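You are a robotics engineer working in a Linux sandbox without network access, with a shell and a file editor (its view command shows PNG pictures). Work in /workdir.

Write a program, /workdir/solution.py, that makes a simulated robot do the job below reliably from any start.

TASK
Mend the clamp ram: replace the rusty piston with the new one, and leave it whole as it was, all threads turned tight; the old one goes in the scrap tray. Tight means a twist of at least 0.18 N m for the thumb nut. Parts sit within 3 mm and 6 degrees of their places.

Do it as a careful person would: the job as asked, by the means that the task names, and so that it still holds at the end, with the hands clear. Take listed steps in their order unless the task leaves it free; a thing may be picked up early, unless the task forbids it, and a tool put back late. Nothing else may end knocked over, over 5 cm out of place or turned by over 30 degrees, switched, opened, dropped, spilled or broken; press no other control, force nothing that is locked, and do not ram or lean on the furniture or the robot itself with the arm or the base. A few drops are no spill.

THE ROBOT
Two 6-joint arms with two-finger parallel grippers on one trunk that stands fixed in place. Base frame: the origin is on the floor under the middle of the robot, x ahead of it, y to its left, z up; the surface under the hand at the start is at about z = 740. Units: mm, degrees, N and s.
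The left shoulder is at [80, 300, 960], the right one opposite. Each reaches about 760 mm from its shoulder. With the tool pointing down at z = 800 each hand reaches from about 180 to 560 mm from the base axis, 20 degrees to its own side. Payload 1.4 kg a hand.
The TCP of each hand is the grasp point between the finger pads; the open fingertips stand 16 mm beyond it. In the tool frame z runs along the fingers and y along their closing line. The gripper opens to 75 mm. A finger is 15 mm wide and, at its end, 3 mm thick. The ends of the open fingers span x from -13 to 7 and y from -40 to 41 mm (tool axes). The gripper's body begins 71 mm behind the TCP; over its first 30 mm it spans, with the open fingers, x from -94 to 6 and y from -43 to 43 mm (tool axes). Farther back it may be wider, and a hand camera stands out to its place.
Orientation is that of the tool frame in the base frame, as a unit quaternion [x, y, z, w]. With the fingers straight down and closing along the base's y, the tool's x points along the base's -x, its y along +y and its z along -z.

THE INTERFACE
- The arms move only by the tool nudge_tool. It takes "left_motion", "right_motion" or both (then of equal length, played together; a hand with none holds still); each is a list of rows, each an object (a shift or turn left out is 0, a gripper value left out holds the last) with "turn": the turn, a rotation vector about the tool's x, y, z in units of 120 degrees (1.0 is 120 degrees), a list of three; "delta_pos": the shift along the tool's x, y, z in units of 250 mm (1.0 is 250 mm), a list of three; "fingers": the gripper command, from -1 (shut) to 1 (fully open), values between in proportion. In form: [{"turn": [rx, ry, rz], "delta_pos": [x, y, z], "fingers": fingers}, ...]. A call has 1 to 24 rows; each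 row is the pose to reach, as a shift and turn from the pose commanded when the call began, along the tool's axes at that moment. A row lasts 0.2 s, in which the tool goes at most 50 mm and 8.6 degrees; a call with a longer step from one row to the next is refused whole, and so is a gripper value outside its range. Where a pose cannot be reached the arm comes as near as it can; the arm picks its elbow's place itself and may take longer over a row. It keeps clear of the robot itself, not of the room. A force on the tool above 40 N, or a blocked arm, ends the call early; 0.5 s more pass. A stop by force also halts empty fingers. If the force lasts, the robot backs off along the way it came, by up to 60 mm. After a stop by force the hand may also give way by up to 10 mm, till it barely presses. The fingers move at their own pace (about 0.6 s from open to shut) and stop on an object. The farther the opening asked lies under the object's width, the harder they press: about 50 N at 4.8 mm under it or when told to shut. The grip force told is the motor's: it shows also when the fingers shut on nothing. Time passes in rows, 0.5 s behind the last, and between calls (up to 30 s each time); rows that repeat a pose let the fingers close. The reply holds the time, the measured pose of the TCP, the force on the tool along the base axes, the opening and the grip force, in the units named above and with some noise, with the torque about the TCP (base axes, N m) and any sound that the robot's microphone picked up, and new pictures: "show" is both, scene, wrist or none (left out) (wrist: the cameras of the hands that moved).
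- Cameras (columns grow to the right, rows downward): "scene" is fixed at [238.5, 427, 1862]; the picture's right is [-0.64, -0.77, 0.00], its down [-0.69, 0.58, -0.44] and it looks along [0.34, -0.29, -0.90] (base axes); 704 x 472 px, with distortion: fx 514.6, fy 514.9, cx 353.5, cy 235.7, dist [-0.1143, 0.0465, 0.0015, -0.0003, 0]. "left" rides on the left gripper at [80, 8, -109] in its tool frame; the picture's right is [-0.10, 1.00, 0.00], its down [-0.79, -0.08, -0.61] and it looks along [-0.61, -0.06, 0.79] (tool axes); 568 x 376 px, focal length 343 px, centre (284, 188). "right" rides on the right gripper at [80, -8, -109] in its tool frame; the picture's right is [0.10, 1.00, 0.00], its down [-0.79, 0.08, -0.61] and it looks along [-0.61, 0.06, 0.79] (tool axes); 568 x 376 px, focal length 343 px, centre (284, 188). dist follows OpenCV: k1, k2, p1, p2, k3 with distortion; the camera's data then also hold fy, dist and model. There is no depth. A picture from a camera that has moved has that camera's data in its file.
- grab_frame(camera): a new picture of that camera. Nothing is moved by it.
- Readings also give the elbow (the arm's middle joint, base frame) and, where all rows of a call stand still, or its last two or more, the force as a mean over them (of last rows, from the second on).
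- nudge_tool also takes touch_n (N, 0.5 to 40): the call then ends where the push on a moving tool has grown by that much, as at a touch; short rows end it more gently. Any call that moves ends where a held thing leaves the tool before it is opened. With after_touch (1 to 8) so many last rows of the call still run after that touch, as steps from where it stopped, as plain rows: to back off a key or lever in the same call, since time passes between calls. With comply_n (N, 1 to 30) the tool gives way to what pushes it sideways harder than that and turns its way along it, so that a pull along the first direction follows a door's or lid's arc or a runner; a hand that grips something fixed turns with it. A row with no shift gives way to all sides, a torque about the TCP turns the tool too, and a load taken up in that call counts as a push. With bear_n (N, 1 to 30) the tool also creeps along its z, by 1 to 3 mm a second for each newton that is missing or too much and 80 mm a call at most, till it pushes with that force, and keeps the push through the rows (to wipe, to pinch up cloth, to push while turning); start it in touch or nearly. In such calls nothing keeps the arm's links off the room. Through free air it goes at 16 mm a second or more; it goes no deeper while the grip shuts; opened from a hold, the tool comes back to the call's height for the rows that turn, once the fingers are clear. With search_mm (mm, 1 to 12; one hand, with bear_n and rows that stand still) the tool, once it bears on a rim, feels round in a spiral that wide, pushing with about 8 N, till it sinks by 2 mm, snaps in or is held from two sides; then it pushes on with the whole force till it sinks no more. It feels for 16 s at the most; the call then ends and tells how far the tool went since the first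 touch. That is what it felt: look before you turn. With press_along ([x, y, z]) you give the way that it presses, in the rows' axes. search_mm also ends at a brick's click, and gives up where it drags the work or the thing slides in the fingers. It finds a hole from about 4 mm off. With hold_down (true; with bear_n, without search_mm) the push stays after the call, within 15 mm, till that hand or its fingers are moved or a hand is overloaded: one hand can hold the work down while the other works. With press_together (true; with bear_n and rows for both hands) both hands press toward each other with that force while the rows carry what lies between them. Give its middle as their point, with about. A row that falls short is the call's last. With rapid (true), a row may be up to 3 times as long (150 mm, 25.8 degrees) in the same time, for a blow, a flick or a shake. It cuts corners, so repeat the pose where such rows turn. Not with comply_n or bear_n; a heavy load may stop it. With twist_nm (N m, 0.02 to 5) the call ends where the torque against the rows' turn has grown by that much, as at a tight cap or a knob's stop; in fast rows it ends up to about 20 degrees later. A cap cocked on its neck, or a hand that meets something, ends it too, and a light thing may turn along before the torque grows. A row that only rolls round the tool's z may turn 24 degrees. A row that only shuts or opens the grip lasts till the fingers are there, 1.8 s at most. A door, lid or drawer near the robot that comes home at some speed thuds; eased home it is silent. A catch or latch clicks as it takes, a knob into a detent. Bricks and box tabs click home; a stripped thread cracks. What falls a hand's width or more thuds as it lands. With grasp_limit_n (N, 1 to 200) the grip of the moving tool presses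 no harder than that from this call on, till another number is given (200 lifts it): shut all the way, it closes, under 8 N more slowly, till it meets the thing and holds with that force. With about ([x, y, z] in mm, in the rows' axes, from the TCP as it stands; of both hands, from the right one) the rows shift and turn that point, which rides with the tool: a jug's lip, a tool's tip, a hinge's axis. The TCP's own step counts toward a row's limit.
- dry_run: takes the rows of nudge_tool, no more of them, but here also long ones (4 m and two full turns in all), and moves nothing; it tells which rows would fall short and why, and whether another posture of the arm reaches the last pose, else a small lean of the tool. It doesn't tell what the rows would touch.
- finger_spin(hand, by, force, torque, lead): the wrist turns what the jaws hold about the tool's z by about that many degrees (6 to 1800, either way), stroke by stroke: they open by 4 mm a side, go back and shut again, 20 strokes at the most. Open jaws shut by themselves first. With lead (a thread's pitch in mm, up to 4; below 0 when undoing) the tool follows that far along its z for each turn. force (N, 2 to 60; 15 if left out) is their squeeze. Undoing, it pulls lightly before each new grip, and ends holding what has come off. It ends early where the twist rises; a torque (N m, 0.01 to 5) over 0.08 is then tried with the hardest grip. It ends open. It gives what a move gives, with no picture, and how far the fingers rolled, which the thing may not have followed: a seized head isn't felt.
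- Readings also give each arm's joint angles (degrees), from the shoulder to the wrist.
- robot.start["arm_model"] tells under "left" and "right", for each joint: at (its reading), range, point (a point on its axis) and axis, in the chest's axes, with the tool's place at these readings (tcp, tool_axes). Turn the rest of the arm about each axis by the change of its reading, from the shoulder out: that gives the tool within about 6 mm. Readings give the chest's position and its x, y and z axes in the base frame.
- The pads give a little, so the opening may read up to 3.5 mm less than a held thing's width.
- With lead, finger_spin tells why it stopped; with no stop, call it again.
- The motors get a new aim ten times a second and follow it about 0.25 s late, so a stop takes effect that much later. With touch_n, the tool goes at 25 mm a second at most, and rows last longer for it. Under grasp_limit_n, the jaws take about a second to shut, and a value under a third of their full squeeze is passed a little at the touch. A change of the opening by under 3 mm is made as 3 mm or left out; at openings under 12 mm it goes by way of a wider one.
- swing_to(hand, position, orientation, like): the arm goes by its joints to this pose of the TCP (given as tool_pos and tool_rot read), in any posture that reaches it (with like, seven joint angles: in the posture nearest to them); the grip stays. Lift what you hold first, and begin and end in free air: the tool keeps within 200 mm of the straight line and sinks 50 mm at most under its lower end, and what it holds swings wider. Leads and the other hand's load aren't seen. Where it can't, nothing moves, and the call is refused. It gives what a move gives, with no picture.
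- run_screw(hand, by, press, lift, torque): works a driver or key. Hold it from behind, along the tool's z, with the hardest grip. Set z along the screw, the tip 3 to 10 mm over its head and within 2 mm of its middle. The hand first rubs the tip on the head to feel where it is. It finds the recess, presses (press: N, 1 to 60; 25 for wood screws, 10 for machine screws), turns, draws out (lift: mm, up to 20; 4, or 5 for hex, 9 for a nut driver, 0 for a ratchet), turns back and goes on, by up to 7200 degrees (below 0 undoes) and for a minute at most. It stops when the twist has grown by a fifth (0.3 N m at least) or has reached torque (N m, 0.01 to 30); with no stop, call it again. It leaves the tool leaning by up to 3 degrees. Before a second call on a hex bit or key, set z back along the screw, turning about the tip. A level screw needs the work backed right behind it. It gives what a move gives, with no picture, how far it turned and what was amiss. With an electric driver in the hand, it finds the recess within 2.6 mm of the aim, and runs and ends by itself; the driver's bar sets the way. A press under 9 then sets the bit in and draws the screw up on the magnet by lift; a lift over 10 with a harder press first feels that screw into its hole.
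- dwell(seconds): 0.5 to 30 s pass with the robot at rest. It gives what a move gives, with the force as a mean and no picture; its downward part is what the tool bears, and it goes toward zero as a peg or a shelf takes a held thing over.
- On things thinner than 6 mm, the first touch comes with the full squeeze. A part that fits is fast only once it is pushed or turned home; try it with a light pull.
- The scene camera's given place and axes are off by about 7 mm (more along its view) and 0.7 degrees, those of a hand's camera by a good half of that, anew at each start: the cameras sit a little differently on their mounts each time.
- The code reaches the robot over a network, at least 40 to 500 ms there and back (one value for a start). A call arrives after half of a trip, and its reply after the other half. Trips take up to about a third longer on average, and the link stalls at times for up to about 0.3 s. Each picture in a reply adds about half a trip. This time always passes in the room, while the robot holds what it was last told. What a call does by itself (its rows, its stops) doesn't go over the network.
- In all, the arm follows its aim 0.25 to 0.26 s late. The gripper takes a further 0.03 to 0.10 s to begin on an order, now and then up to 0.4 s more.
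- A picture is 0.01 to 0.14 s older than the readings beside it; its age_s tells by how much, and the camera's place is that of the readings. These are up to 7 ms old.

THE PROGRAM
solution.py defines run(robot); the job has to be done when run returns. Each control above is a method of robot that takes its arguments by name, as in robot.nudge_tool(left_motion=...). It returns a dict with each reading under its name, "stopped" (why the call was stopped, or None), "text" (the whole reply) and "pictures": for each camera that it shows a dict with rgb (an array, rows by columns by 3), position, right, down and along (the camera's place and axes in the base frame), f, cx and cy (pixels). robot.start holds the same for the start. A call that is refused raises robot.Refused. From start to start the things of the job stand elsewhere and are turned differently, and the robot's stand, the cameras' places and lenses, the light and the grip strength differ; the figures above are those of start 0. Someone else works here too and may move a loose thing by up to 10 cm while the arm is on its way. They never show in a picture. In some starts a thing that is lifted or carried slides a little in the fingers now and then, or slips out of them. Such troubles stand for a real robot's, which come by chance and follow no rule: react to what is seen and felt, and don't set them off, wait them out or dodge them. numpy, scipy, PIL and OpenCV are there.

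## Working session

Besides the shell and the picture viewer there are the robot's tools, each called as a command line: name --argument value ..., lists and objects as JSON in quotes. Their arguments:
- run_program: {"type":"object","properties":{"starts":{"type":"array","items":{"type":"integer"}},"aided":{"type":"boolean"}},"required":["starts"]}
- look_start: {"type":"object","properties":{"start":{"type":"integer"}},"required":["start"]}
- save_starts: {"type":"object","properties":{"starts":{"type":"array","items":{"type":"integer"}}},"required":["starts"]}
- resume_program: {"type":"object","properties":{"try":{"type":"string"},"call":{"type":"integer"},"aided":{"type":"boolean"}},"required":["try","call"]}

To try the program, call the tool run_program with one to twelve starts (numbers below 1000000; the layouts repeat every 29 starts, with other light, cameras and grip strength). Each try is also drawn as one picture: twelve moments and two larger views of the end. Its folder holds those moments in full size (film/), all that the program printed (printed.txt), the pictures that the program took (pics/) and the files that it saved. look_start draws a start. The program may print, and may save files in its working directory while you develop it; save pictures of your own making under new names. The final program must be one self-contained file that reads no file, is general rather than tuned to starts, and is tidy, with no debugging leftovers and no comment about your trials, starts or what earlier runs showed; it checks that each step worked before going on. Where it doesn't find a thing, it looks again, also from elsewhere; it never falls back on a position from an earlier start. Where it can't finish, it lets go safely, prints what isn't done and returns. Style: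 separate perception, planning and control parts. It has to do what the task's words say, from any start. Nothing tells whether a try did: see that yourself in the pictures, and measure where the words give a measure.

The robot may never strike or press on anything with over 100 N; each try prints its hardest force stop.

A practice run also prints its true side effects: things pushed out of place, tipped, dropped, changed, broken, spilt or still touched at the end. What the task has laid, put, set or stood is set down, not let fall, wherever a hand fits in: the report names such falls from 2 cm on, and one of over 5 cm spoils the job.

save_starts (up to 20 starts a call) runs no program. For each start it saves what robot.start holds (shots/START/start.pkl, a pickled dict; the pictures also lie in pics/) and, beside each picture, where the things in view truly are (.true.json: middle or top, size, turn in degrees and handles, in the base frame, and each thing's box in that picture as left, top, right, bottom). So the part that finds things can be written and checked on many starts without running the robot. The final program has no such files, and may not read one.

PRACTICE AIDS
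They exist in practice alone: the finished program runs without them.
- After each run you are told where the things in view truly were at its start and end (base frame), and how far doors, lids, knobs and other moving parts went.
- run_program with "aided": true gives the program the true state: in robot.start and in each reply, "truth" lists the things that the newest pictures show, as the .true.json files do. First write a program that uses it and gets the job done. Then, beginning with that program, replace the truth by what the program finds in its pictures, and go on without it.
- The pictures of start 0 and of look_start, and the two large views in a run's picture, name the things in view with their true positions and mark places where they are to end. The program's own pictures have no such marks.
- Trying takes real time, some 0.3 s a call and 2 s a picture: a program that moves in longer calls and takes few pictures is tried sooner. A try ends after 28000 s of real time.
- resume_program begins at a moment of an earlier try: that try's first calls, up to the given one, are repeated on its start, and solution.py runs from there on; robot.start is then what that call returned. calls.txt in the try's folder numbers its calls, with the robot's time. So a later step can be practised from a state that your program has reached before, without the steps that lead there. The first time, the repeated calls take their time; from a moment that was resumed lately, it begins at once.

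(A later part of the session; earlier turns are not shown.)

resume_program --try "038_start161" --call 101

```text
start 161: the program ran to its end; ended at 260 s after 44 calls; force stops 0; side effects: none; picture: runs/040_start161/film.png
truly, at the start (base frame, mm): new piston middle [466.0, 274.0, 816.0], turned -130.0 degrees; ram head middle [485.0, 110.0, 852.0], turned -90.0 degrees; rubber pad middle [485.0, 110.0, 908.0], turned -90.0 degrees; thumb nut middle [485.0, 155.0, 871.0], turned -90.0 degrees; thumb nut middle [485.0, 65.0, 871.0], turned -90.0 degrees; rusty piston middle [485.0, 110.0, 846.0], turned -90.0 degrees; ram scrap top [535.0, -190.0, 756.0], turned -90.0 degrees; scrap tray middle [535.0, -190.0, 767.0], turned -90.0 degrees; ram barrel middle [485.0, 110.0, 815.0], turned -90.0 degrees; ram kit board middle [555.0, 110.0, 752.0], turned -90.0 degrees
truly, at the end (base frame, mm): new piston middle [466.0, 274.0, 816.0], turned -130.0 degrees; ram head middle [485.0, 110.0, 853.0], turned -89.0 degrees; rubber pad middle [474.0, 357.0, 764.0], turned -59.0 degrees; thumb nut middle [549.0, 244.0, 760.0], turned 64.0 degrees; thumb nut middle [485.0, 65.0, 871.0], turned -90.0 degrees; rusty piston middle [485.0, 110.0, 846.0], turned -89.0 degrees; ram scrap top [535.0, -190.0, 756.0], turned -90.0 degrees; ram barrel middle [485.0, 110.0, 815.0], turned -90.0 degrees; ram kit board middle [555.0, 110.0, 752.0], turned -90.0 degrees; scrap tray middle [535.0, -190.0, 767.0], turned -90.0 degrees
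replayed 231.0
   None 0.02 [ 9.5 -5.2 13.9 -2.4] motors [ 0.4 -0.6  0.5]
   None 0.043 [ 8.7 -4.8 12.5 -2.2] motors [ 1.4 -0.8  1.7]
   None 0.023 [ 7.6 -4.2 10.9 -1.9] motors [ 2.1 -1.3  2.5]
   None 0.026 [ 6.5 -3.6  9.2 -1.6] motors [ 2.1 -1.4  2.6]
   None 0.016 [ 4.5 -2.4  6.1 -1.1] motors [ 2.  -1.2  2.4]
   None 0.029 [ 3.1 -1.7  4.2 -0.8] motors [ 2.  -1.2  2.4]
   None 0.022 [ 1.8 -1.   2.3 -0.4] motors [ 1.5 -1.   1.9]
   None 0.046 [ 0.7 -0.3  0.6 -0.1] motors [ 0.3 -0.   0.3]
   None 0.015 [ 0.   0.   0.1 -0. ] motors [ 0.1 -0.   0.1]
   None 0.019 [ 0.   0.   0.1 -0. ] motors [ 0.1 -0.   0.1]
   None 0.031 [ 0.   0.   0.1 -0. ] motors [ 0.1 -0.   0.1]
   None 0.044 [ 0. -0.  0. -0.] motors [ 0.1 -0.   0. ]
   None 0.023 [0. 0. 0. 0.] motors [0. 0. 0.]
travel 244.8
   None 0.022 [ 0.2 -0.   0.1  0. ] motors [ 0.2 -0.2  0.3]
   None 0.036 [ 0.1  0.  -0.1 -0. ] motors [ 0.  -0.1  0.1]
   None 0.025 [ 0.1  0.  -0.1  0. ] motors [ 0.2  0.  -0.1]
   None 0.029 [ 0.1  0.  -0.1  0. ] motors [ 0.2  0.1 -0.1]
   None 0.042 [ 0.1  0.  -0.1 -0. ] motors [ 0.1  0.  -0.1]
   None 0.045 [ 0.1  0.  -0.1 -0. ] motors [ 0.1  0.  -0. ]
   None 0.015 [ 0.1  0.  -0.1 -0. ] motors [ 0.1  0.  -0. ]
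   None 0.028 [ 0.1  0.  -0.1  0. ] motors [ 0.1  0.  -0. ]
   None 0.041 [ 0.1  0.  -0.1 -0. ] motors [ 0.1  0.  -0. ]
   None 0.021 [ 0.1  0.  -0.1 -0. ] motors [ 0.1  0.  -0. ]
   None 0.024 [ 0.  0. -0.  0.] motors [ 0.1 -0.  -0. ]
   None 0.036 [ 0.  0. -0.  0.] motors [ 0.1 -0.   0. ]
   None 0.015 [0. 0. 0. 0.] motors [0. 0. 0.]
rise 257.9
   None 0.039 [ 0.1 -0.  -0.1 -0. ] motors [ 0.1 -0.   0. ]
   None 0.019 [ 0.1 -0.  -0.1 -0. ] motors [ 0.1 -0.   0. ]
   None 0.032 [ 0.1 -0.  -0.  -0. ] motors [ 0.1 -0.   0. ]
   None 0.035 [ 0.1  0.  -0.  -0. ] motors [ 0.1 -0.   0. ]
   None 0.015 [ 0.1 -0.  -0.  -0. ] motors [ 0.1 -0.   0. ]
   None 0.028 [ 0.1 -0.  -0.   0. ] motors [ 0.1 -0.   0. ]
   None 0.042 [ 0.1 -0.  -0.1 -0. ] motors [ 0.1 -0.   0. ]
   None 0.021 [ 0.1 -0.  -0.   0. ] motors [ 0.1 -0.   0. ]
   None 0.025 [ 0.1 -0.  -0.1  0. ] motors [ 0.1 -0.   0. ]
   None 0.038 [ 0.1 -0.  -0.   0. ] motors [ 0.1 -0.   0. ]
   None 0.017 [ 0.  0. -0.  0.] motors [ 0.1 -0.   0. ]
   None 0.03 [ 0. -0.  0.  0.] motors [ 0.1 -0.   0. ]
   None 0.032 [0. 0. 0. 0.] motors [0. 0. 0.]
```

```bash
cd /workdir/dev; python3 ov.py 038_start137 1.4 2 - 439 454 463 467; awk '/^\[43[6-9]\]|^\[4[4-6][0-9]\]/{p=1} /^\[470\]/{exit} p' ../runs/038_start137/log.txt | grep -av "sag\|settle" | awk '/fit right/{if(s[$1]++)next}1' | cut -c1-130 | head -70
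```

```text
[436] 797.7 l nudge 1   p [ -3.6 -40.  152.3] F [0.6 0.2 0.1] Tz -0.02 w 23.8 54.5  
[437] 798.5 l nudge 1   p [  1.4 -41.5 155.1] F [ 5.3 -4.2 -0.6] Tz -0.04 w 23.8 53.5  
[438] 799.3 l nudge 1   p [ -0.  -42.1 159.9] F [ 1.2 -1.1 -2.1] Tz 0.06 w 23.8 53.8  
[439]   fit ram 0.69 130 [0.2  0.25 0.38 0.16 0.16 0.15]
   sight left [-1.21 -0.83 -1.39 -0.02 -0.12 -0.1 ]
[439]   fit right thumb nut 0.83 49 [0.41 0.15 0.56 0.59 0.59 1.09]
   hold change True [ 0.    0.02 -0.01 -0.06  0.01 -0.  ]
[440] 800.6 l nudge 1   p [  0.9 -43.5 156.9] F [-0.9 -0.1 -0.4] Tz 0.03 w 23.8 53.9  
[441] 801.4 l nudge 1   p [  0.1 -40.6 156.9] F [-1.   0.4 -0.6] Tz 0.03 w 23.8 53.9  
[442] 802.1 l nudge 1   p [  0.3 -40.9 156.9] F [-4.1  2.7 -1.5] Tz 0.06 w 23.8 54.0  
[443] 802.9 l nudge 1   p [  0.7 -42.6 157. ] F [-4.4  2.6 -2.1] Tz 0.05 w 23.8 54.0  
[444] 803.7 l nudge 1   p [  0.9 -41.7 157. ] F [-2.6  1.9 -0.4] Tz -0.0 w 23.8 54.0  
[445] 805.7 l nudge 7   p [  2.6 -42.3 149.4] F [ 3.2 -1.7  5.9] Tz -0.04 w 23.8 54.1  
   lower [ 2.22 -0.66 -0.6  -1.38  0.44] lag [ 1.77 -0.39  9.81]
[446] 806.5 l nudge 1   p [  2.2 -42.3 150.3] F [-1.1  1.6 -0.8] Tz -0.02 w 23.8 53.8  
   lower [ 1.72 -0.52 -0.3  -0.33 -0.8 ] lag [ 1.42 -0.38  6.76]
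[447] 807.3 l nudge 1   p [ -0.5 -42.2 147.7] F [-3.   3.2 -0.6] Tz -0.01 w 23.8 54.2  
[448] 810.3 l nudge 12   p [  0.4 -43.4 148.7] F [ 2.1 -1.6  0.3] Tz -0.02 w 23.8 54.5  
   wiggle 1.3 [-0.93 -2.42 -2.33 -0.22  0.18]
[449] 811.1 l nudge 1   p [  0.4 -41.4 146.8] F [ 3.3 -2.7  0.1] Tz 0.02 w 23.8 53.7  
[450] 814.1 l nudge 12   p [ -0.5 -43.8 146.3] F [ 5.1 -3.7  1.4] Tz -0.01 w 23.8 53.9  
   wiggle 2.3 [-1.15 -1.16 -4.23  0.09  0.43]
[451] 814.8 l nudge 1   p [  0.5 -41.3 144.1] F [ 6.8 -5.7  0.6] Tz 0.03 w 23.8 53.6  
[452] 817.8 l nudge 12   p [  0.4 -42.2 147.8] F [ 1.4 -0.9 -1.2] Tz 0.03 w 23.8 53.7  
   wiggle 3.3 [-0.38 -0.3  -2.71 -0.26 -0.08]
MISFIT right thumb nut 16.2
[453] 818.8 l nudge 2   p [  0.3 -41.9 147.8] F [ 2.4 -2.  -0.5] Tz 0.05 w 23.8 54.1  
[454]   fit ram 0.61 96 [0.28 0.32 0.63 0.18 0.12 0.22]
   sight left [ 1.77  3.25  7.12  0.21 -0.99 -0.09]
[454]   fit right thumb nut 0.85 52 [0.44 0.13 0.59 0.58 0.6  1.11]
   hold change True [-0.04  0.09  0.12 -0.17  0.03 -0.  ]
[455] 820.6 l nudge 1   p [ -2.3 -41.  158.8] F [ 0.4 -0.  -2.1] Tz 0.01 w 23.8 54.3  
[456] 821.4 l nudge 1   p [ -0.8 -40.6 159.7] F [-2.3  2.1 -2. ] Tz -0.03 w 23.8 53.8  
[457]   fit ram 0.69 109 [0.23 0.24 0.59 0.16 0.11 0.23]
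   sight left [-0.17 -0.69 -1.29 -0.3   0.87 -0.16]
[457]   fit right thumb nut 0.8 48 [0.41 0.15 0.57 0.57 0.59 1.13]
   hold change True [-0.01 -0.09 -0.07 -0.02 -0.02  0.  ]
[458] 824.4 l nudge 1   p [  1.2 -41.9 160.5] F [-4.4  2.7 -1.5] Tz 0.01 w 23.8 54.0  
[459] 825.2 l nudge 1   p [ -0.6 -41.7 158.4] F [ 1.3 -0.1 -0.6] Tz -0.02 w 23.8 54.2  
[460] 827.2 l nudge 7   p [ -0.3 -42.4 141. ] F [0.7 1.9 2.2] Tz -0.04 w 23.8 54.1  
   lower [ 0.74 -1.09 -9.5  -0.34  0.09] lag [ 0.37 -0.86  1.5 ]
[461] 828.8 l nudge 5   p [  0.2 -42.3 140.7] F [ 5.3 -3.   6.7] Tz 0.03 w 23.8 54.2  
   lower [-0.61 -0.7   0.5  -0.13 -0.59] lag [-0.72 -0.28 10.36]
[462] 829.7 l nudge 2   p [ -0.2 -42.7 141.2] F [ 4.8 -3.   3.4] Tz 0.03 w 23.8 53.5  
[463]   fit ram 0.59 101 [0.23 0.28 0.56 0.14 0.1  0.2 ]
   sight left [ 1.27  2.73  4.39  0.16 -0.41 -0.04]
[463]   fit right thumb nut 0.58 35 [0.49 0.17 0.64 0.57 0.62 1.15]
   hold change True [ 0.04  0.08 -0.   -0.17  0.03 -0.  ]
   INSERTED [ 0.5   0.9   2.31 -1.59  0.12]
[464] 833.2 l nudge 2   p [  0.8 -41.3 142.6] F [1.4 0.1 2.1] Tz 0.03 w 23.8 54.2  
[465] 834.4 l nudge 2  47.4 p [  1.3 -41.5 142.3] F [-0.4  0.4  0.9] Tz 0.01 w 47.6 0.1  
[466] 836.2 l nudge 6   p [  0.1 -40.4 176. ] F [-0.5  1.3 -2.9] Tz -0.03 w 47.6 0.0  
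[467]   fit ram 0.67 140 [0.2  0.25 0.55 0.15 0.11 0.19]
   sight left [ 0.07 -0.98 -2.31 -0.49  0.85  0.47]
[467]   fit right thumb nut 0.66 62 [0.32 0.58 0.87 0.8  0.87 1.  ]
   LEVEL right thumb nut 6.75
[468] 843.2 l nudge 16  39.4 p [ -1.9 -44.3 169.6] F [ 2.5 -2.5  2.3] Tz -0.02 w 39.7 0.1  
[469]   fit ram 0.69 160 [0.23 0.12 0.2  0.13 0.21 0.15]
   sight left [ 0.03  0.77 -0.51 -0.06  0.77 -0.28]
```

View /tmp/a.png

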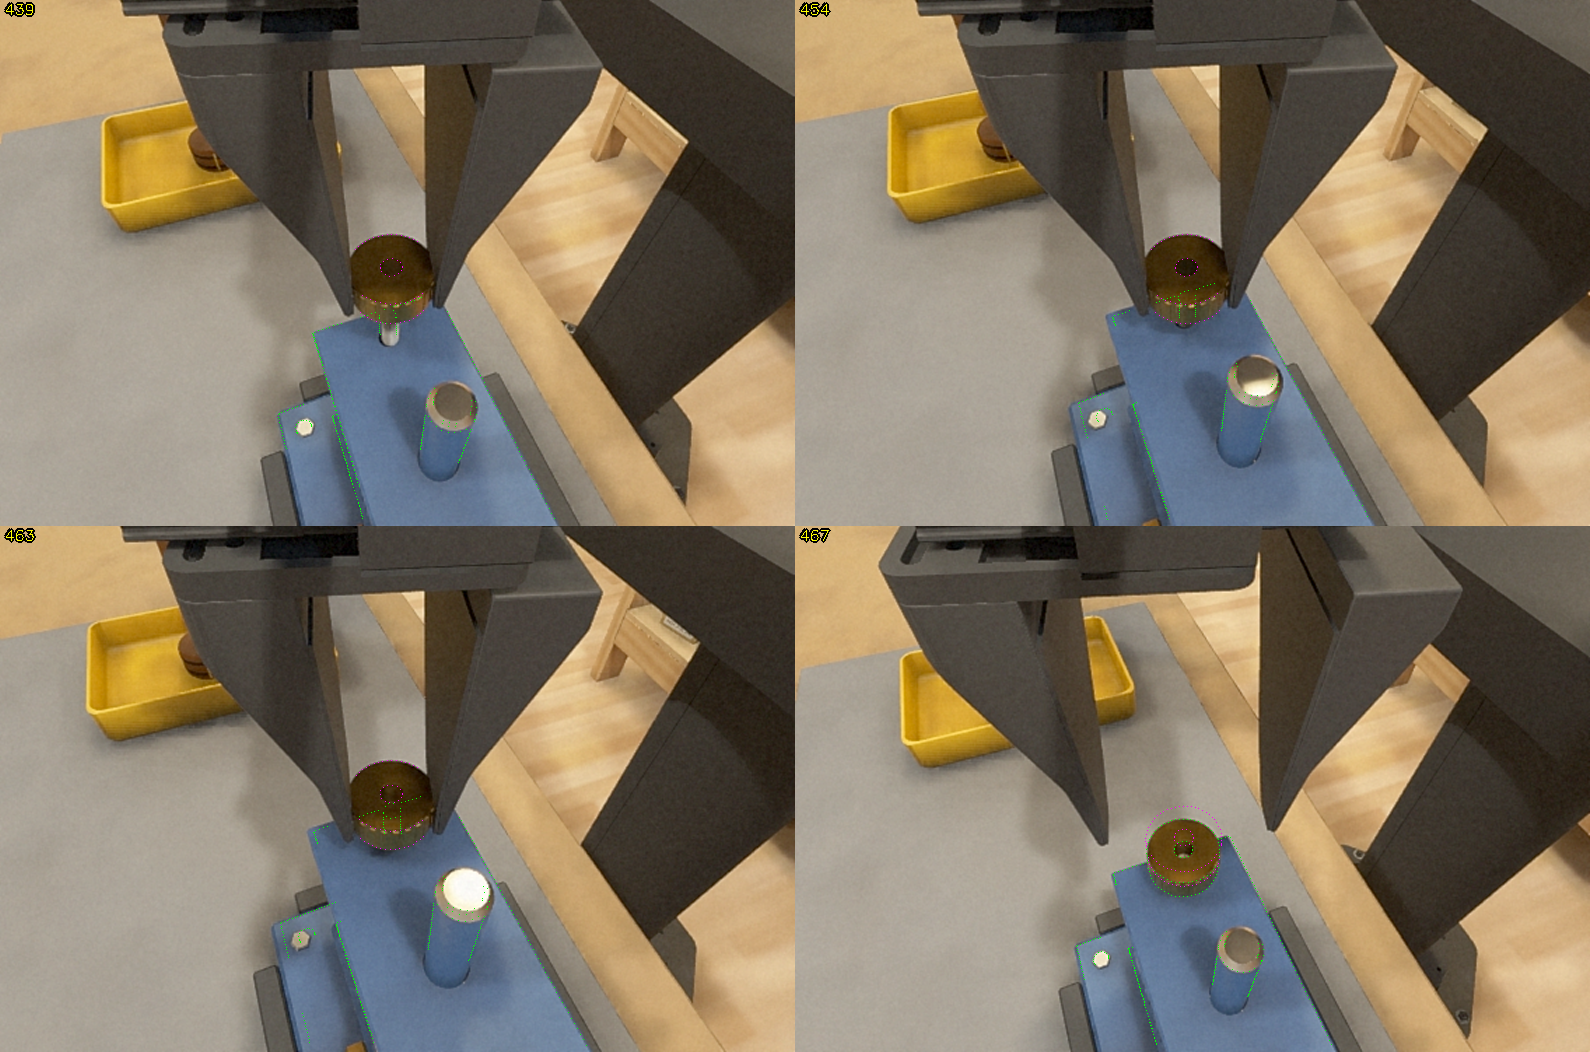

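```bash
cd /workdir/dev; ls; wc -l *.py; cat mk.sh; cat mk_m.sh; cat ed.py
```

```text
a_geom.py
b_model.py
ba.py
ba1.py
ba2.py
ba3.py
base.py
c_see.py
crop.py
d_plan.py
dbg.py
ds.py
e1.py
e2.py
e3.py
e_arm.py
ed.py
f_job.py
fing.pkl
fing.py
geo1.py
k1.pkl
k1.py
k2.py
k3.py
k4.py
kin.py
lg.py
mk.sh
mk_m.sh
mkfinal.py
mock.py
mont.py
old_c_see.py
old_e_arm.py
old_f_job.py
ov.py
reach.py
rp1.py
rp2.py
rp3.py
s1.py
s2.py
s3.py
s4.py
s5.py
s6.py
s7.py
s8.py
s9.py
sight.pkl
t1.py
t10.py
t11.py
t12.py
t13.py
t2.py
t3.py
t4.py
t5.py
t6.py
t7.py
t8.py
t9.py
trk.py
v22
v24
v26
v27
v31
v35
v38
x0.py
x0q.py
x1.py
x10.py
x2.py
x3.py
x4.py
x5.py
x6.py
x7.py
x8.py
x8a.py
x8d.py
x8e.py
x9.py
   171 a_geom.py
   125 b_model.py
    14 ba.py
    64 ba1.py
    16 ba2.py
    31 ba3.py
    38 base.py
   459 c_see.py
    16 crop.py
   350 d_plan.py
    51 dbg.py
    14 ds.py
    22 e1.py
    28 e2.py
    17 e3.py
   215 e_arm.py
     4 ed.py
   624 f_job.py
    65 fing.py
    54 geo1.py
    27 k1.py
    29 k2.py
    12 k3.py
    16 k4.py
    42 kin.py
    10 lg.py
    11 mkfinal.py
   148 mock.py
    15 mont.py
   325 old_c_see.py
   112 old_e_arm.py
   262 old_f_job.py
    31 ov.py
    21 reach.py
    28 rp1.py
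    27 rp2.py
    34 rp3.py
    20 s1.py
    52 s2.py
    14 s3.py
    25 s4.py
     7 s5.py
    17 s6.py
    18 s7.py
    16 s8.py
    11 s9.py
    14 t1.py
    17 t10.py
    12 t11.py
    11 t12.py
    12 t13.py
    13 t2.py
    25 t3.py
    10 t4.py
    12 t5.py
    11 t6.py
    16 t7.py
    25 t8.py
    16 t9.py
   110 trk.py
     4 x0.py
    10 x0q.py
     2 x1.py
    18 x10.py
    14 x2.py
    28 x3.py
    44 x4.py
    19 x5.py
     8 x6.py
    12 x7.py
    17 x8.py
     3 x8a.py
     3 x8d.py
     3 x8e.py
     8 x9.py
  4205 total
cat a_geom.py b_model.py c_see.py d_plan.py e_arm.py f_job.py dbg.py "$@" > ../solution.py
# mk_m.sh "lay seed slips moves" ... : run mocks two at a time
printf '%s\n' "$@" | xargs -P2 -I{} sh -c 'f=/tmp/m/$(echo {} | tr " " _).txt; timeout 900 python3 mock.py {} > $f 2>&1; (grep -a "^Setback\|^@@ slip\|^@@ moved\|Error" $f | uniq -c | cut -c4-110 | head -${N:-12}; grep -a RESULT $f) > $f.s; cat $f.s'
def sub(f,a,b):
    s=open(f).read();assert s.count(a)==1,(f,s.count(a),a);open(f,'w').write(s.replace(a,b))
def rep(f,a,b,new):
    s=open(f).read();assert s.count(a)==1,(f,s.count(a),a);i=s.index(a);j=s.index(b,i) if b else len(s);open(f,'w').write(s[:i]+new+s[j:])
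```

```bash
cd /workdir/dev; cat d_plan.py e_arm.py
```

```text
# ======================================================================================================
# Planning
# ======================================================================================================

JOINTS = [0, 1, 3, 4, 5, 6]
JERK = np.array([0.07, 0.1, 0.17, 0.17, 0.15, 0.15])
SAFE_LEVEL = PISTON_HEIGHT + 20


class Kinematics:
    """The arm as its motors read it, in the base frame."""

    def __init__(self, start, hand):
        model, chest = start["arm_model"][hand], pose(np.array(start["chest axes"]).T, start["chest position"])
        self.rest = np.array(model["at"])[JOINTS]
        self.stops = np.array(model["range"])[JOINTS].T
        self.low, self.high = self.stops[0] + [2, 2, 26, 2, 2, 2], self.stops[1] - 1.5
        self.points = apply(chest, np.array(model["point"])[JOINTS])
        axes = np.array(model["axis"])[JOINTS] @ chest[:3, :3].T
        self.axes = axes / np.linalg.norm(axes, axis=1)[:, None]
        self.tool = chest @ pose(Rotation.from_matrix(np.array(model["tool_axes"]).T).as_matrix(), model["tcp"])

    def chain(self, q):
        """Tool pose, and its change (mm and degrees) for each degree of each joint."""
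        R, p, points, axes = np.eye(3), np.zeros(3), np.empty((6, 3)), np.empty((6, 3))
        for i in range(6):
            points[i], axes[i] = R @ self.points[i] + p, R @ self.axes[i]
            R = R @ turn(self.axes[i] * (q[i] - self.rest[i]))
            p = points[i] - R @ self.points[i]
        T = pose(R, p) @ self.tool
        return T, np.vstack([np.radians(np.cross(axes, T[:3, 3] - points)).T, axes.T])

    def forward(self, q):
        return self.chain(q)[0]

    def refine(self, q, T, trust=1.0):
        """The joint angles that agree best with readings of them and of the tool's pose."""
        now, J = self.chain(q)
        return q + np.linalg.solve(J.T @ J + trust * np.eye(6), J.T @ difference(T, now))

    def guess(self, T):
        """Joint angles of the usual elbow-up posture, roughly."""
        reach = T[:3, 3] - 200 * T[:3, 2] - 44 * T[:3, 0] - self.points[0]
        bearing = np.degrees(np.arctan2(reach[1], reach[0]))
        q = self.rest.copy()
        q[0] = bearing * self.axes[0, 2]
        q[5] = np.clip(wrap(heading_of(T[:, 1:]) - 90 - bearing) * self.axes[5, 2], -110, 110)
        return q

    def solve(self, T, q=None, offsets=0.0):
        """Joint readings for a tool pose, and what is left of the error. Out of reach, the tool rather leans."""
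        q, weight, last = np.array(self.guess(T) if q is None else q, float), np.repeat([1, 0.7], 3), np.inf
        for _ in range(40):
            now, J = self.chain(q + offsets)
            error, J = difference(T, now) * weight, J * weight[:, None]
            if length(error) < 0.005 or abs(last - length(error)) < 0.001:
                break
            last = length(error)
            for _ in range(3):
                step = np.linalg.solve(J.T @ J + 0.004 * np.eye(6), J.T @ error)
                stuck = (q <= self.low) & (step < 0) | (q >= self.high) & (step > 0)
                if not stuck.any():
                    break
                J[:, stuck] = 0
            q = np.clip(q + step * min(1, 25 / (np.abs(step).max() + 1e-9)), self.low, self.high)
        return q, length(error)


class Calibration:
    """The arm as it truly stands in the ram's frame, kept by a Kalman filter over sightings of the ram.

    Its state: the joints' offsets, the base's pose, the joints' play, the hand's offset, and an error of the last
    sighting's surroundings that fades with distance. `slack` tells on which side of its play each joint lies.
    """

    LOCAL = np.array([0.5, 0.5, 0.5, 0.15, 0.15, 0.15])
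    SIGMA = np.r_[2, 2, 2, 3, 3, 3, 30, 30, 15, 1, 1, 5, np.full(6, 0.05), 1.5, 1, 1.5, 0.6, 0.6, 0.3, LOCAL]

    def __init__(self, kinematics, base):
        self.kinematics, self.nominal, self.slack = kinematics, base, np.zeros(6)
        self.x = np.r_[np.zeros(12), 0.12, 0.04, 0.02, 0.05, 0.06, 0.06, np.zeros(12)]
        self.covariance, self.seen_at, self.sightings = np.diag(self.SIGMA ** 2), base, 0

    @property
    def base(self):
        return twist_pose(self.x[6:12]) @ self.nominal

    def follow(self, q, path):
        """Take in that the motors went from `q` through these postures."""
        for step in np.diff([q] + list(path), axis=0):
            self.slack = np.clip(self.slack + step / 0.12, -1, 1)

    def jolt(self, size=0.7):
        """Allow for the ram having shifted by about so many millimetres."""
        self.covariance[[6, 7, 11], [6, 7, 11]] += (size * np.array([1, 1, 0.7])) ** 2

    def nearness(self, T):
        apart = difference(T, self.seen_at)
        return np.exp(-(length(apart[:3]) / 150) ** 2 - (length(apart[3:]) / 60) ** 2)

    def plain(self, q, x):
        tool = self.kinematics.forward(q + x[:6] - x[12:18] * self.slack)
        return twist_pose(x[6:12]) @ self.nominal @ tool @ twist_pose(x[18:24])

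    def forward(self, q):
        T = self.plain(q, self.x)
        return moved(T, self.x[24:] * self.nearness(T))

    def add(self, q, tool, covariance):
        """Take in that the tool was seen at `tool` while the joints read `q`."""
        keep = np.r_[np.ones(24), np.full(6, 0.9 * self.nearness(tool))]
        prior = self.x = self.x * keep
        P = self.covariance * np.outer(keep, keep) + np.diag((1 - keep ** 2) * self.SIGMA ** 2)
        for _ in range(3):
            now = moved(self.plain(q, self.x), self.x[24:])
            H = np.array([difference(moved(self.plain(q, x), x[24:]), now) for x in self.x + np.eye(30) / 100]).T * 100
            gain = P @ H.T @ np.linalg.inv(H @ P @ H.T + covariance + np.diag((self.LOCAL / 4) ** 2))
            self.x = prior + gain @ (difference(tool, now) + H @ (self.x - prior))
        self.covariance, self.seen_at, self.sightings = P - gain @ H @ P, tool, self.sightings + 1

    def solve(self, T, q=None):
        """Joint readings that put the tool at T, and their margin to the limits (below 0: out of reach)."""
        goal = inverse(self.base) @ moved(T, -self.x[24:] * self.nearness(T)) @ inverse(twist_pose(self.x[18:24]))
        q, error = self.kinematics.solve(goal, q, self.x[:6] - self.x[12:18] * self.slack)
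        margin = np.minimum(q - self.kinematics.low, self.kinematics.high - q).min()
        return q, (margin if error < 0.1 else -error)


@functools.lru_cache(None)
def hand_points(opening):
    """Points on the hand's surface, in the tool frame."""
    points = []
    for z in np.r_[np.arange(16, -33, -4), -40, -48, -56, -64]:
        back = np.interp(z, np.r_[-70, FINGER[:8:-1, 2]], np.r_[-80, FINGER[:8:-1, 0]])
        thickness = np.interp(z, FINGER[:8, 2], FINGER[:8, 1])
        for x in np.linspace(back, 6, int((6 - back) / (5 if z > -33 else 12)) + 2):
            points += [(x, side * (opening / 2 + y), z) for side in (1, -1) for y in (0, thickness)]
    for low, high in (((-94, -55, -101), (6, 55, -71)), ((-80, -35, -240), (-8, 35, -101)),
                      ((52, -32, -136), (106, 32, -90)), ((6, -15, -150), (52, 15, -115))):
        grid = np.meshgrid(*[np.linspace(a, b, int((b - a) / 22) + 2) for a, b in zip(low, high)])
        points += list(np.stack(grid, -1).reshape(-1, 3))
    return np.array(points, float)


def clearance(points, bodies):
    """Least distance of points from the table, the board and the bodies."""
    return min(points[:, 2].min() - TABLE, BOARD.distance(points).min(), gap_to(points, bodies))


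def holds(part, lean, grip_height, pinch=PINCH):
    """The ways to hold a part with the fingers leaning so far from its axis: its poses in the tool frame."""
    return [inverse(pose(R, grip_height * UP - R @ pinch))
            for R in (hand_axes(heading, lean) for heading in ((90,) if part.is_round else (90, -90)))]


def room_for(part):
    return min(FULL_OPENING, part.width + 22)


def best_stance(model, part, hold, place, rise, bodies, any_turn=False, step=15):
    """The easiest tool pose that has a held part at `place` and can lift it by `rise`: (cost, pose), or None."""
    options = []
    for spin in range(0, 360, step) if part.is_round or any_turn else (0,):
        tool = place @ pose(turn([0, 0, spin])) @ inverse(hold)
        if tool[2, 2] > 0 or part.is_round and abs(tool[2, 1]) > 0.06 + abs(hold[1, 2]):
            continue
        if any_turn and gap_to(apply(tool @ hold, part.outline), bodies) < 14:
            continue
        q, margin = model.solve(tool)
        if margin > 1:
            margin = min(margin, model.solve(shifted(tool, (rise + part.sag) * UP), q)[1])
        if margin > 1:
            options.append((12 / min(margin + 1, 12) + abs(q[5]) / 90 + abs(q[4] - 90) / 60, tool))
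    best = None
    for cost, tool in sorted(options, key=lambda option: option[0]):
        if best is not None and best[0] < cost + 1:
            break
        points = apply(tool, hand_points(room_for(part)))
        gap = min(clearance(points + height * UP, bodies) for height in (0, 20, 45))
        body = clearance(points[hand_points(room_for(part))[:, 2] < -35], bodies)
        cost += 8 / min(gap, 8) + 3 * (1 - min(body, 30) / 30) if gap > 1.5 and body > 8 else np.inf
        if cost < (np.inf if best is None else best[0]):
            best = cost, tool
    return best


def best_grasp(models, scene, part, goal=None, rise=0.0):
    """Hand, hold and tool pose to take an upright part with, such that it can also be put at `goal`; or None."""
    bodies, best = scene.bodies(but=part), None
    for lean in (0, 8, 16, 24, 32, 40, 50, 60):
        if best is not None and best[0] < 5 + lean / 8:
            break
        for (hand, model), hold in itertools.product(models.items(), holds(part, lean, part.grips[0])):
            take = best_stance(model, part, hold, part.pose, part.guided * part.seated + 25, bodies)
            put = take and (best_stance(model, part, hold, goal, rise, bodies) if goal is not None else take)
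            if put and (best is None or take[0] + put[0] + lean / 8 < best[0]):
                best = take[0] + put[0] + lean / 8, hand, hold, take[1]
    return best and best[1:]


def righting_grasp(models, scene, part):
    """Hand, hold and tool pose to take a fallen part with, the fingers as nearly along its axis as they can be."""
    bodies = scene.bodies(but=part)
    for gain, shallow in itertools.product((38, 30, 22, 14, 6, -4, -14), (0, 2.5, 5)):
        options = []
        for (hand, model), sign in itertools.product(models.items(), (1, -1)):
            pinch = PINCH + shallow * np.array([0.5, 0, 1])
            hold = holds(part, sign * (tilt_of(part.pose) - gain), part.grips[1], pinch)[0]
            take = best_stance(model, part, hold, part.pose, 50, bodies, step=5)
            if take:
                options.append((take[0], hand, hold, take[1]))
        if options:
            return min(options, key=lambda option: option[0])[1:]
    return None


def parking_places(model, scene, part, hold, toward):
    """Free spots on the board for a held part, upright or else as nearly so as it can be: its poses, the best first."""
    taken, shoulder = scene.bodies(but=part), apply(model.base, model.kinematics.points[0])
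    x, y = np.meshgrid(*[np.arange(-half + 40, half - 39, 20) for half in BOARD.half[:2]])
    spots = np.c_[x.ravel(), y.ravel(), 0 * x.ravel()] + BOARD.centre * [1, 1, 0]
    room, inside = np.full(len(spots), np.inf), (BOARD.half - np.abs(spots - BOARD.centre))[:, :2].min(1)
    for solids, T in taken:
        for solid in solids:
            local = apply(inverse(T), spots) * [1, 1, 0] + solid.centre * UP
            room = np.minimum(room, solid.distance(local) - min(0.3 * (solid.centre[2] + solid.half[2]), 25))
    for spot in scene.bad_spots:
        room = np.minimum(room, np.linalg.norm((spots - spot)[:, :2], axis=1) - 30)
    reach = np.linalg.norm((spots - shoulder)[:, :2], axis=1)
    cost = (2 * np.maximum(0, 35 + part.radius - room) + 0.7 * np.maximum(0, 80 - inside)
            + np.maximum(0, np.abs(reach - 320) - 50) / 3 + np.hypot(*spots.T[:2]) / 8 - spots[:, :2] @ toward / 1000)
    order = [i for i in np.argsort(cost) if room[i] > part.mark.half[0] + 12 and reach[i] < 600]
    along = -hold[2, :3]
    for tilt in np.arange(0, np.degrees(np.arccos(along[2])) + 1, 8):
        rest = pose(turn(tilt * np.cross(along, UP) / (length(along[:2]) + 1e-9)))
        rest[2, 3] -= apply(rest, part.outline)[:, 2].min()
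        upright_hold = hold @ inverse(rest)
        overhang = max(0, 2 - apply(inverse(upright_hold), hand_points(room_for(part)))[:, 2].min())
        if overhang < 8:
            for i in order[::2]:
                stance = best_stance(model, part, upright_hold, pose(p=spots[i] + overhang * UP), 60, taken, True)
                if stance:
                    yield stance[1] @ hold


def best_strokes(models, scene, nut):
    """Hand and tool poses for the longest stroke round a nut, anticlockwise; or None."""
    bodies, best = scene.bodies(but=nut), None
    for lean in (16, 8, 0, 24):
        hold = holds(nut, lean, nut.grips[0])[0]
        for hand, model in models.items():
            run, last = [], None
            for spin in range(0, 720, 10):
                if spin < 360:
                    tool = nut.seat @ pose(turn([0, 0, spin])) @ inverse(hold)
                    q, margin = model.solve(shifted(tool, (THREAD_LENGTH + 2) * UP))
                    usable = margin > 1.5 and clearance(apply(tool, hand_points(nut.width + 11)), bodies) > 2
                    run.append((usable, q, tool))
            count = 0
            for i in range(72):
                usable, q, tool = run[i % 36]
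                count = (count + 1 if last is not None and np.abs(q - last).max() < 30 else 1) if usable else 0
                last = q
                merit = count - lean / 6
                if count > 4 and (best is None or merit > best[0]):
                    tools = [run[k % 36][2] for k in range(i + 1 - count, i + 1)]
                    merit -= 5 * (model.solve(shifted(tools[count // 2], 40 * UP))[1] < 1)
                    best = (merit, hand, tools) if best is None or merit > best[0] else best
    return best and best[1:]


def looking(axes, target, distance):
    """The tool pose with these axes whose camera has `target` just under the fingertips, that far away."""
    return pose(axes, target - axes @ (np.array([80, 0, -109]) + distance * np.array([-0.5, 0, 0.866])))


def viewpoint(model, target, distance, swing, bodies):
    """A safe tool pose from which the camera looks at `target`, about so far off and so far round; or None."""
    away = target[:2] - apply(model.base, model.kinematics.points[0])[:2]
    bearing = np.degrees(np.arctan2(away[1], away[0]))
    for share, lean, extra in itertools.product((1, 0.6, 0), (0, 10, 20, -10, 30, -20, 40, 50), (0, 40, 90)):
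        tool = looking(hand_axes(bearing + share * swing, lean), target, distance + extra)
        points = apply(tool, hand_points(75))
        if points[:, 2].min() > SAFE_LEVEL - 10 and clearance(points, bodies) > 20 and model.solve(tool)[1] > 3:
            return tool
    return None


def sideline(model, target, side, other):
    """A tool pose from which the camera sees `target` from its arm's side, clear of the `other` hand's points."""
    for distance, swing, lean in itertools.product((370, 410, 450, 500), (90, 75, 60), (25, 35, 45)):
        tool = looking(hand_axes(heading_of(model.base) - side * swing, lean), target, distance)
        points = apply(tool, hand_points(75))
        if points[:, 2].min() > SAFE_LEVEL and cdist(points, other).min() > 55 and model.solve(tool)[1] > 3:
            return tool
    return None


def side_steps(model, tool):
    """Shifts that the hand can make from a pose, a little upward and without turning."""
    shifts = [turn([0, 0, bearing]) @ [size, 0, 15] for size in (60, 110, 160) for bearing in range(0, 360, 30)]
    return [shift for shift in shifts if model.solve(shifted(tool, shift))[1] > 1]


def straight(model, q, goal):
    """Postures on the straight way from a posture to a tool pose."""
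    start, path = model.forward(q), []
    way = difference(goal, start)
    count = int(max(length(way[:3]) / 12, length(way[3:]) / 5)) + 1
    for i in range(1, count + 1):
        q = model.solve(moved(start, way * i / count), q)[0]
        path.append(q)
    return path


def gentlest_step(J, miss):
    """A joint step that takes up a small miss with few joints, since each joint that moves does so with a jerk."""
    options = []
    for used in itertools.product((0, 1), repeat=6):
        A = J * used
        step = np.linalg.solve(A.T @ A + 0.02 * np.eye(6), A.T @ miss)
        options.append((length(miss - A @ step) ** 2 + length(A * JERK) ** 2 if any(used) else np.inf, step))
    return min(options, key=lambda option: option[0])[1]


def wiggle(model, q, goal, centre, radius, swing):
    """Postures that carry a held part once round a small circle and swing it about its upright, back to `goal`."""
    path = []
    for t in np.linspace(0, 1, 13)[1:]:
        size, angle = min(1, 6 * t, 8 * (1 - t)), 2 * np.pi * 1.25 * t + 5 * radius
        x = size * np.array([radius * np.cos(angle), radius * np.sin(angle), 0, 0, 0, swing * np.sin(4 * np.pi * t)])
        q = model.solve(moved(pose(p=centre), x) @ pose(p=-centre) @ goal, q)[0]
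        path.append(q)
    return path


def route(model, q, goal, points, bodies):
    """Postures that lead up, across at a safe height, and down to `goal`; or None. `points` outline hand and load."""
    start, end = model.forward(q), model.solve(goal)[0]
    for level in np.arange(SAFE_LEVEL, SAFE_LEVEL + 161, 20):
        up, down = (straight(model, posture, shifted(T, UP * max(0, level - apply(T, points)[:, 2].min())))
                    for posture, T in ((q, start), (end, goal)))
        count = int(np.abs(down[-1] - up[-1]).max() / 3) + 2
        across = list(np.linspace(up[-1], down[-1], count)[1:])
        outlines = (apply(model.forward(posture), points) for posture in across[::2])
        if all(p[:, 2].min() > SAFE_LEVEL - 8 and clearance(p, bodies) > 14 for p in outlines):
            return up + across + down[-2::-1] + [end]
    return None


# ======================================================================================================
# Control
# ======================================================================================================


class Setback(Exception):
    """A step did not work; the job looks again and goes on from what it finds."""


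class Arm:
    """One arm, moved in the ram's frame.

    The joints are soft and have friction. So the posture commanded (`aim`) leads the one wanted (`want`) by their
    `sag`, and by DRAG to the `side` on which each last moved. A part is pressed by wanting it beyond what it touches.
    """

    DRAG = np.array([0.2, 0.5, 0.25, 0.25, 0.25, 0.2])

    def __init__(self, robot, hand):
        self.robot, self.hand = robot, hand
        self.kinematics = Kinematics(robot.start, hand)
        self.model = Calibration(self.kinematics, pose(p=-BOARD_LEVEL * UP))
        self.mount, self.part, self.hold, self.doubt, self.limit = MOUNT[hand], None, None, None, FULL_SQUEEZE
        self.idle_twists = [0.05]
        self.take(robot.start)
        self.aim, self.want, self.side, self.sag = self.q, self.q, np.zeros(6), np.zeros(6)
        self.restart()

    def take(self, reply):
        """Keep the readings of a reply."""
        name, self.reply = self.hand + "_", reply
        read = pose(Rotation.from_quat(reply[name + "tool_rot"]).as_matrix(), reply[name + "tool_pos"])
        self.q = self.kinematics.refine(np.array(reply[name + "joint angles"])[JOINTS], read)
        self.opening, self.squeeze = reply[name + "grip_width"], reply[name + "grip_force"]
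        self.force = self.model.base[:3, :3] @ reply[name + "contact_force"]
        self.torque = self.model.base[:3, :3] @ reply[name + "torque"]

    @property
    def tool(self):
        return self.model.forward(self.q)

    @property
    def load(self):
        """Where the held part is."""
        return self.tool @ self.hold

    @property
    def level(self):
        """How high the held part is over its seat."""
        return self.load[2, 3] - self.part.seat[2, 3]

    @property
    def barely_holds(self):
        """Whether the held part has slid out to the very tips of the fingers."""
        return apply(inverse(self.hold), PINCH)[2] > max(self.part.grips[0] + 5, self.part.height - 5)

    @property
    def lag(self):
        """How far the tool is from where it is wanted."""
        return difference(self.tool, self.model.forward(self.want))

    def aim_for(self, q):
        return np.clip(q + self.DRAG * self.side + self.sag, *self.kinematics.stops)

    def restart(self):
        """Command the present posture outright, which ends any push and any doubt about what is commanded."""
        self.want, self.side = self.q, np.zeros(6)
        self.aim = self.aim_for(self.q)
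        T = self.kinematics.forward(self.aim)
        try:
            self.take(self.robot.swing_to(hand=self.hand, position=T[:3, 3].tolist(),
                                          orientation=Rotation.from_matrix(T[:3, :3]).as_quat().tolist(),
                                          like=np.insert(self.aim, 2, 0).tolist()))
        except self.robot.Refused as refusal:  # DBG
            dbg('REFUSED', refusal)  # DBG
        except self.robot.Refused:
            pass
        dbg_call(self, 'restart', {}, None, 0)  # DBG
        self.accept()

    def send(self, aims, opening=None, **options):
        """Command joint postures, a row each."""
        start, rows = inverse(self.kinematics.forward(self.aim)), []
        for aim in aims:
            step = start @ self.kinematics.forward(aim)
            rows.append({"turn": (turn_vector(step[:3, :3]) / 120).tolist(), "delta_pos": (step[:3, 3] / 250).tolist()})
            if opening is not None:
                rows[-1]["fingers"] = float(np.clip(2 * opening / FULL_OPENING - 1, -1, 1))
        try:
            self.take(self.robot.nudge_tool(**{self.hand + "_motion": rows}, **options))
            stop = self.reply["stopped"] or next((key for key in self.reply if "out of reach" in key), None)
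        except self.robot.Refused as refusal:
            stop = str(refusal)
        self.aim = aims[-1]
        dbg_call(self, 'nudge', options, opening, len(rows))  # DBG
        left_tool = "left the tool" in (stop or "")
        if stop:
            self.restart()
        if self.part and (self.opening < 4 or left_tool):
            part, self.part = self.part, None
            part.pose = self.load
            part.lose()
            raise Setback(f"the {part.name} slipped out of the fingers")
        if stop and not left_tool:
            raise Setback(f"the {self.hand} arm was stopped ({stop})")

    def play(self, postures, opening=None, free=True, **options):
        """Take the joints through these postures, a row each. A `free` move is not meant to touch anything."""
        for first in range(0, len(postures), 24):
            aims, before = [], self.q
            for q in postures[first:first + 24]:
                self.side = self.side + (np.sign(q - self.want) - self.side) * ramp(np.abs(q - self.want), 0.01, 0.1)
                self.want = q
                aims.append(self.aim_for(q))
            self.send(aims, opening, **options)
            self.model.follow(before, np.array(postures[first:first + 24]) + self.q - self.want)
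            if free and length(self.lag[:3]) > 22:
                raise Setback(f"the {self.hand} hand met something")
        if free:
            self.accept()

    def accept(self):
        """Take the present posture as the one that was meant, and put what is left over down to sag."""
        self.side = np.clip(self.side + np.clip((self.want - self.q) / 2, -0.1, 0.1) / self.DRAG, -1.5, 1.5)
        self.want, self.sag = self.q, np.clip(self.aim - self.q - self.DRAG * self.side, -2.5, 2.5)
        dbg('         sag', self.sag)  # DBG

    def relax(self):
        """Take back the push on what the tool touches."""
        self.want = self.q
        self.send(np.linspace(self.aim, self.aim_for(self.q), 3)[1:])

    def spaced(self, path, pace, sweep=6.0):
        """Postures along a path of postures, at most `pace` mm and `sweep` degrees a row, easing in and out."""
        path = np.array([self.want] + list(path))
        poses = [self.kinematics.forward(q) for q in path]
        steps = [difference(b, a) for a, b in zip(poses, poses[1:])]
        cost = np.array([max(length(s[:3]) / pace, length(s[3:]) / sweep, np.abs(d).max() / (sweep + 1), 1e-3)
                         for s, d in zip(steps, np.diff(path, axis=0))])
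        marks = np.r_[0, np.cumsum(cost)]
        count = int(np.ceil(marks[-1])) + (2 if marks[-1] > 1.5 else 0)
        speeds = np.minimum(1, np.minimum(np.arange(1, count + 1), np.arange(count, 0, -1)) / 3)
        at = np.cumsum(speeds) / speeds.sum() * marks[-1]
        return list(np.array([np.interp(at, marks, joint) for joint in path.T]).T)

    def go(self, goal, opening=None, pace=20, free=True):
        """Move the tool straight to a pose."""
        self.play(self.spaced(straight(self.model, self.want, goal), pace), opening, free)

    def rise(self, height, pace=10, free=True):
        self.go(shifted(self.model.forward(self.want), height * UP), pace=pace, free=free)

    def steer(self, place, height, pace):
        """Want the held part `height` above `place`, making up for how far it has drifted off that upright."""
        goal = moved(self.model.forward(self.want) @ self.hold, 0.8 * difference(place, self.load))
        goal[2, 3] = place[2, 3] + height
        self.go(goal @ inverse(self.hold), pace=pace, free=False)

    def grip(self, opening, squeeze=FULL_SQUEEZE):
        options = {} if squeeze == self.limit else {"grasp_limit_n": squeeze}
        self.limit = squeeze
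        self.play([self.want] * (2 if squeeze == FULL_SQUEEZE else 6), opening, free=False, **options)

    def check_grip(self, part):
        if not 0.7 * part.width < self.opening < part.width + 3:
            part.lose()
            raise Setback(f"the fingers missed the {part.name}")

    def tool_for(self, place):
        """The tool pose that has the held part at `place`; a round part keeps its present turn."""
        return pose(nearest_axes(place, self.load[:3, :3], self.part.is_round), place[:3, 3]) @ inverse(self.hold)

    def wiggle(self, radius, swing):
        goal = self.model.forward(self.want)
        self.play(wiggle(self.model, self.want, goal, self.load[:3, 3], radius, swing), free=False)

    def sweep(self, tools, level, opening):
        """Open or shut the fingers, then turn the hand quickly through the tool poses, raised by `level`."""
        path = [self.want]
        for tool in tools:
            path.append(self.model.solve(shifted(tool, level * UP), path[-1])[0])
        self.play([path[1]] * 2 + path[3:-1:2] + [path[-1]] * (1 + (opening == 0)), opening, free=False, rapid=True)
        if opening:
            if length(self.lag[:3]) > 9:
                raise Setback("the fingers met something")
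            self.accept()

    def settle(self, goal, point, slack, tries=6):
        """Work the joints through their friction till the tool's `point` is where `goal` has it.

        `slack` is what may be left sideways, in height, in tilt and in heading.
        """
        at, weight, pushed = pose(p=point), 1 / np.array(slack)[[0, 0, 1, 2, 2, 3]], np.zeros(3)
        goal = self.model.forward(self.model.solve(goal, self.want)[0])
        for attempt in range(tries + 1):
            miss = difference(goal @ at, self.tool @ at)
            dbg('      settle', miss)  # DBG
            pushed += miss[:3] * (attempt > 0)
            if length(pushed) > 18 and length(miss[:3]) > 6:
                raise Setback(f"the {self.hand} hand met something")
            miss *= weight
            if attempt == tries or max(length(miss[:2]), abs(miss[2]), length(miss[3:5]), abs(miss[5])) < 1:
                return
            J = np.array([difference(self.model.forward(q) @ at, self.tool @ at) for q in self.q + np.eye(6)]).T
            self.play(self.spaced([self.want + gentlest_step(J * weight[:, None], miss)], 10))

    def picture(self):
        picture = Picture(self.robot.grab_frame(camera=self.hand)["pictures"][self.hand])
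        self.q = picture.q = self.kinematics.refine(self.q, picture.told_pose @ inverse(MOUNT[self.hand]), 0.001)
        picture.hide_hand(self.mount, self.opening)
        picture.camera = self.tool @ self.mount
        dbg_picture(self, picture)  # DBG
        return picture
```

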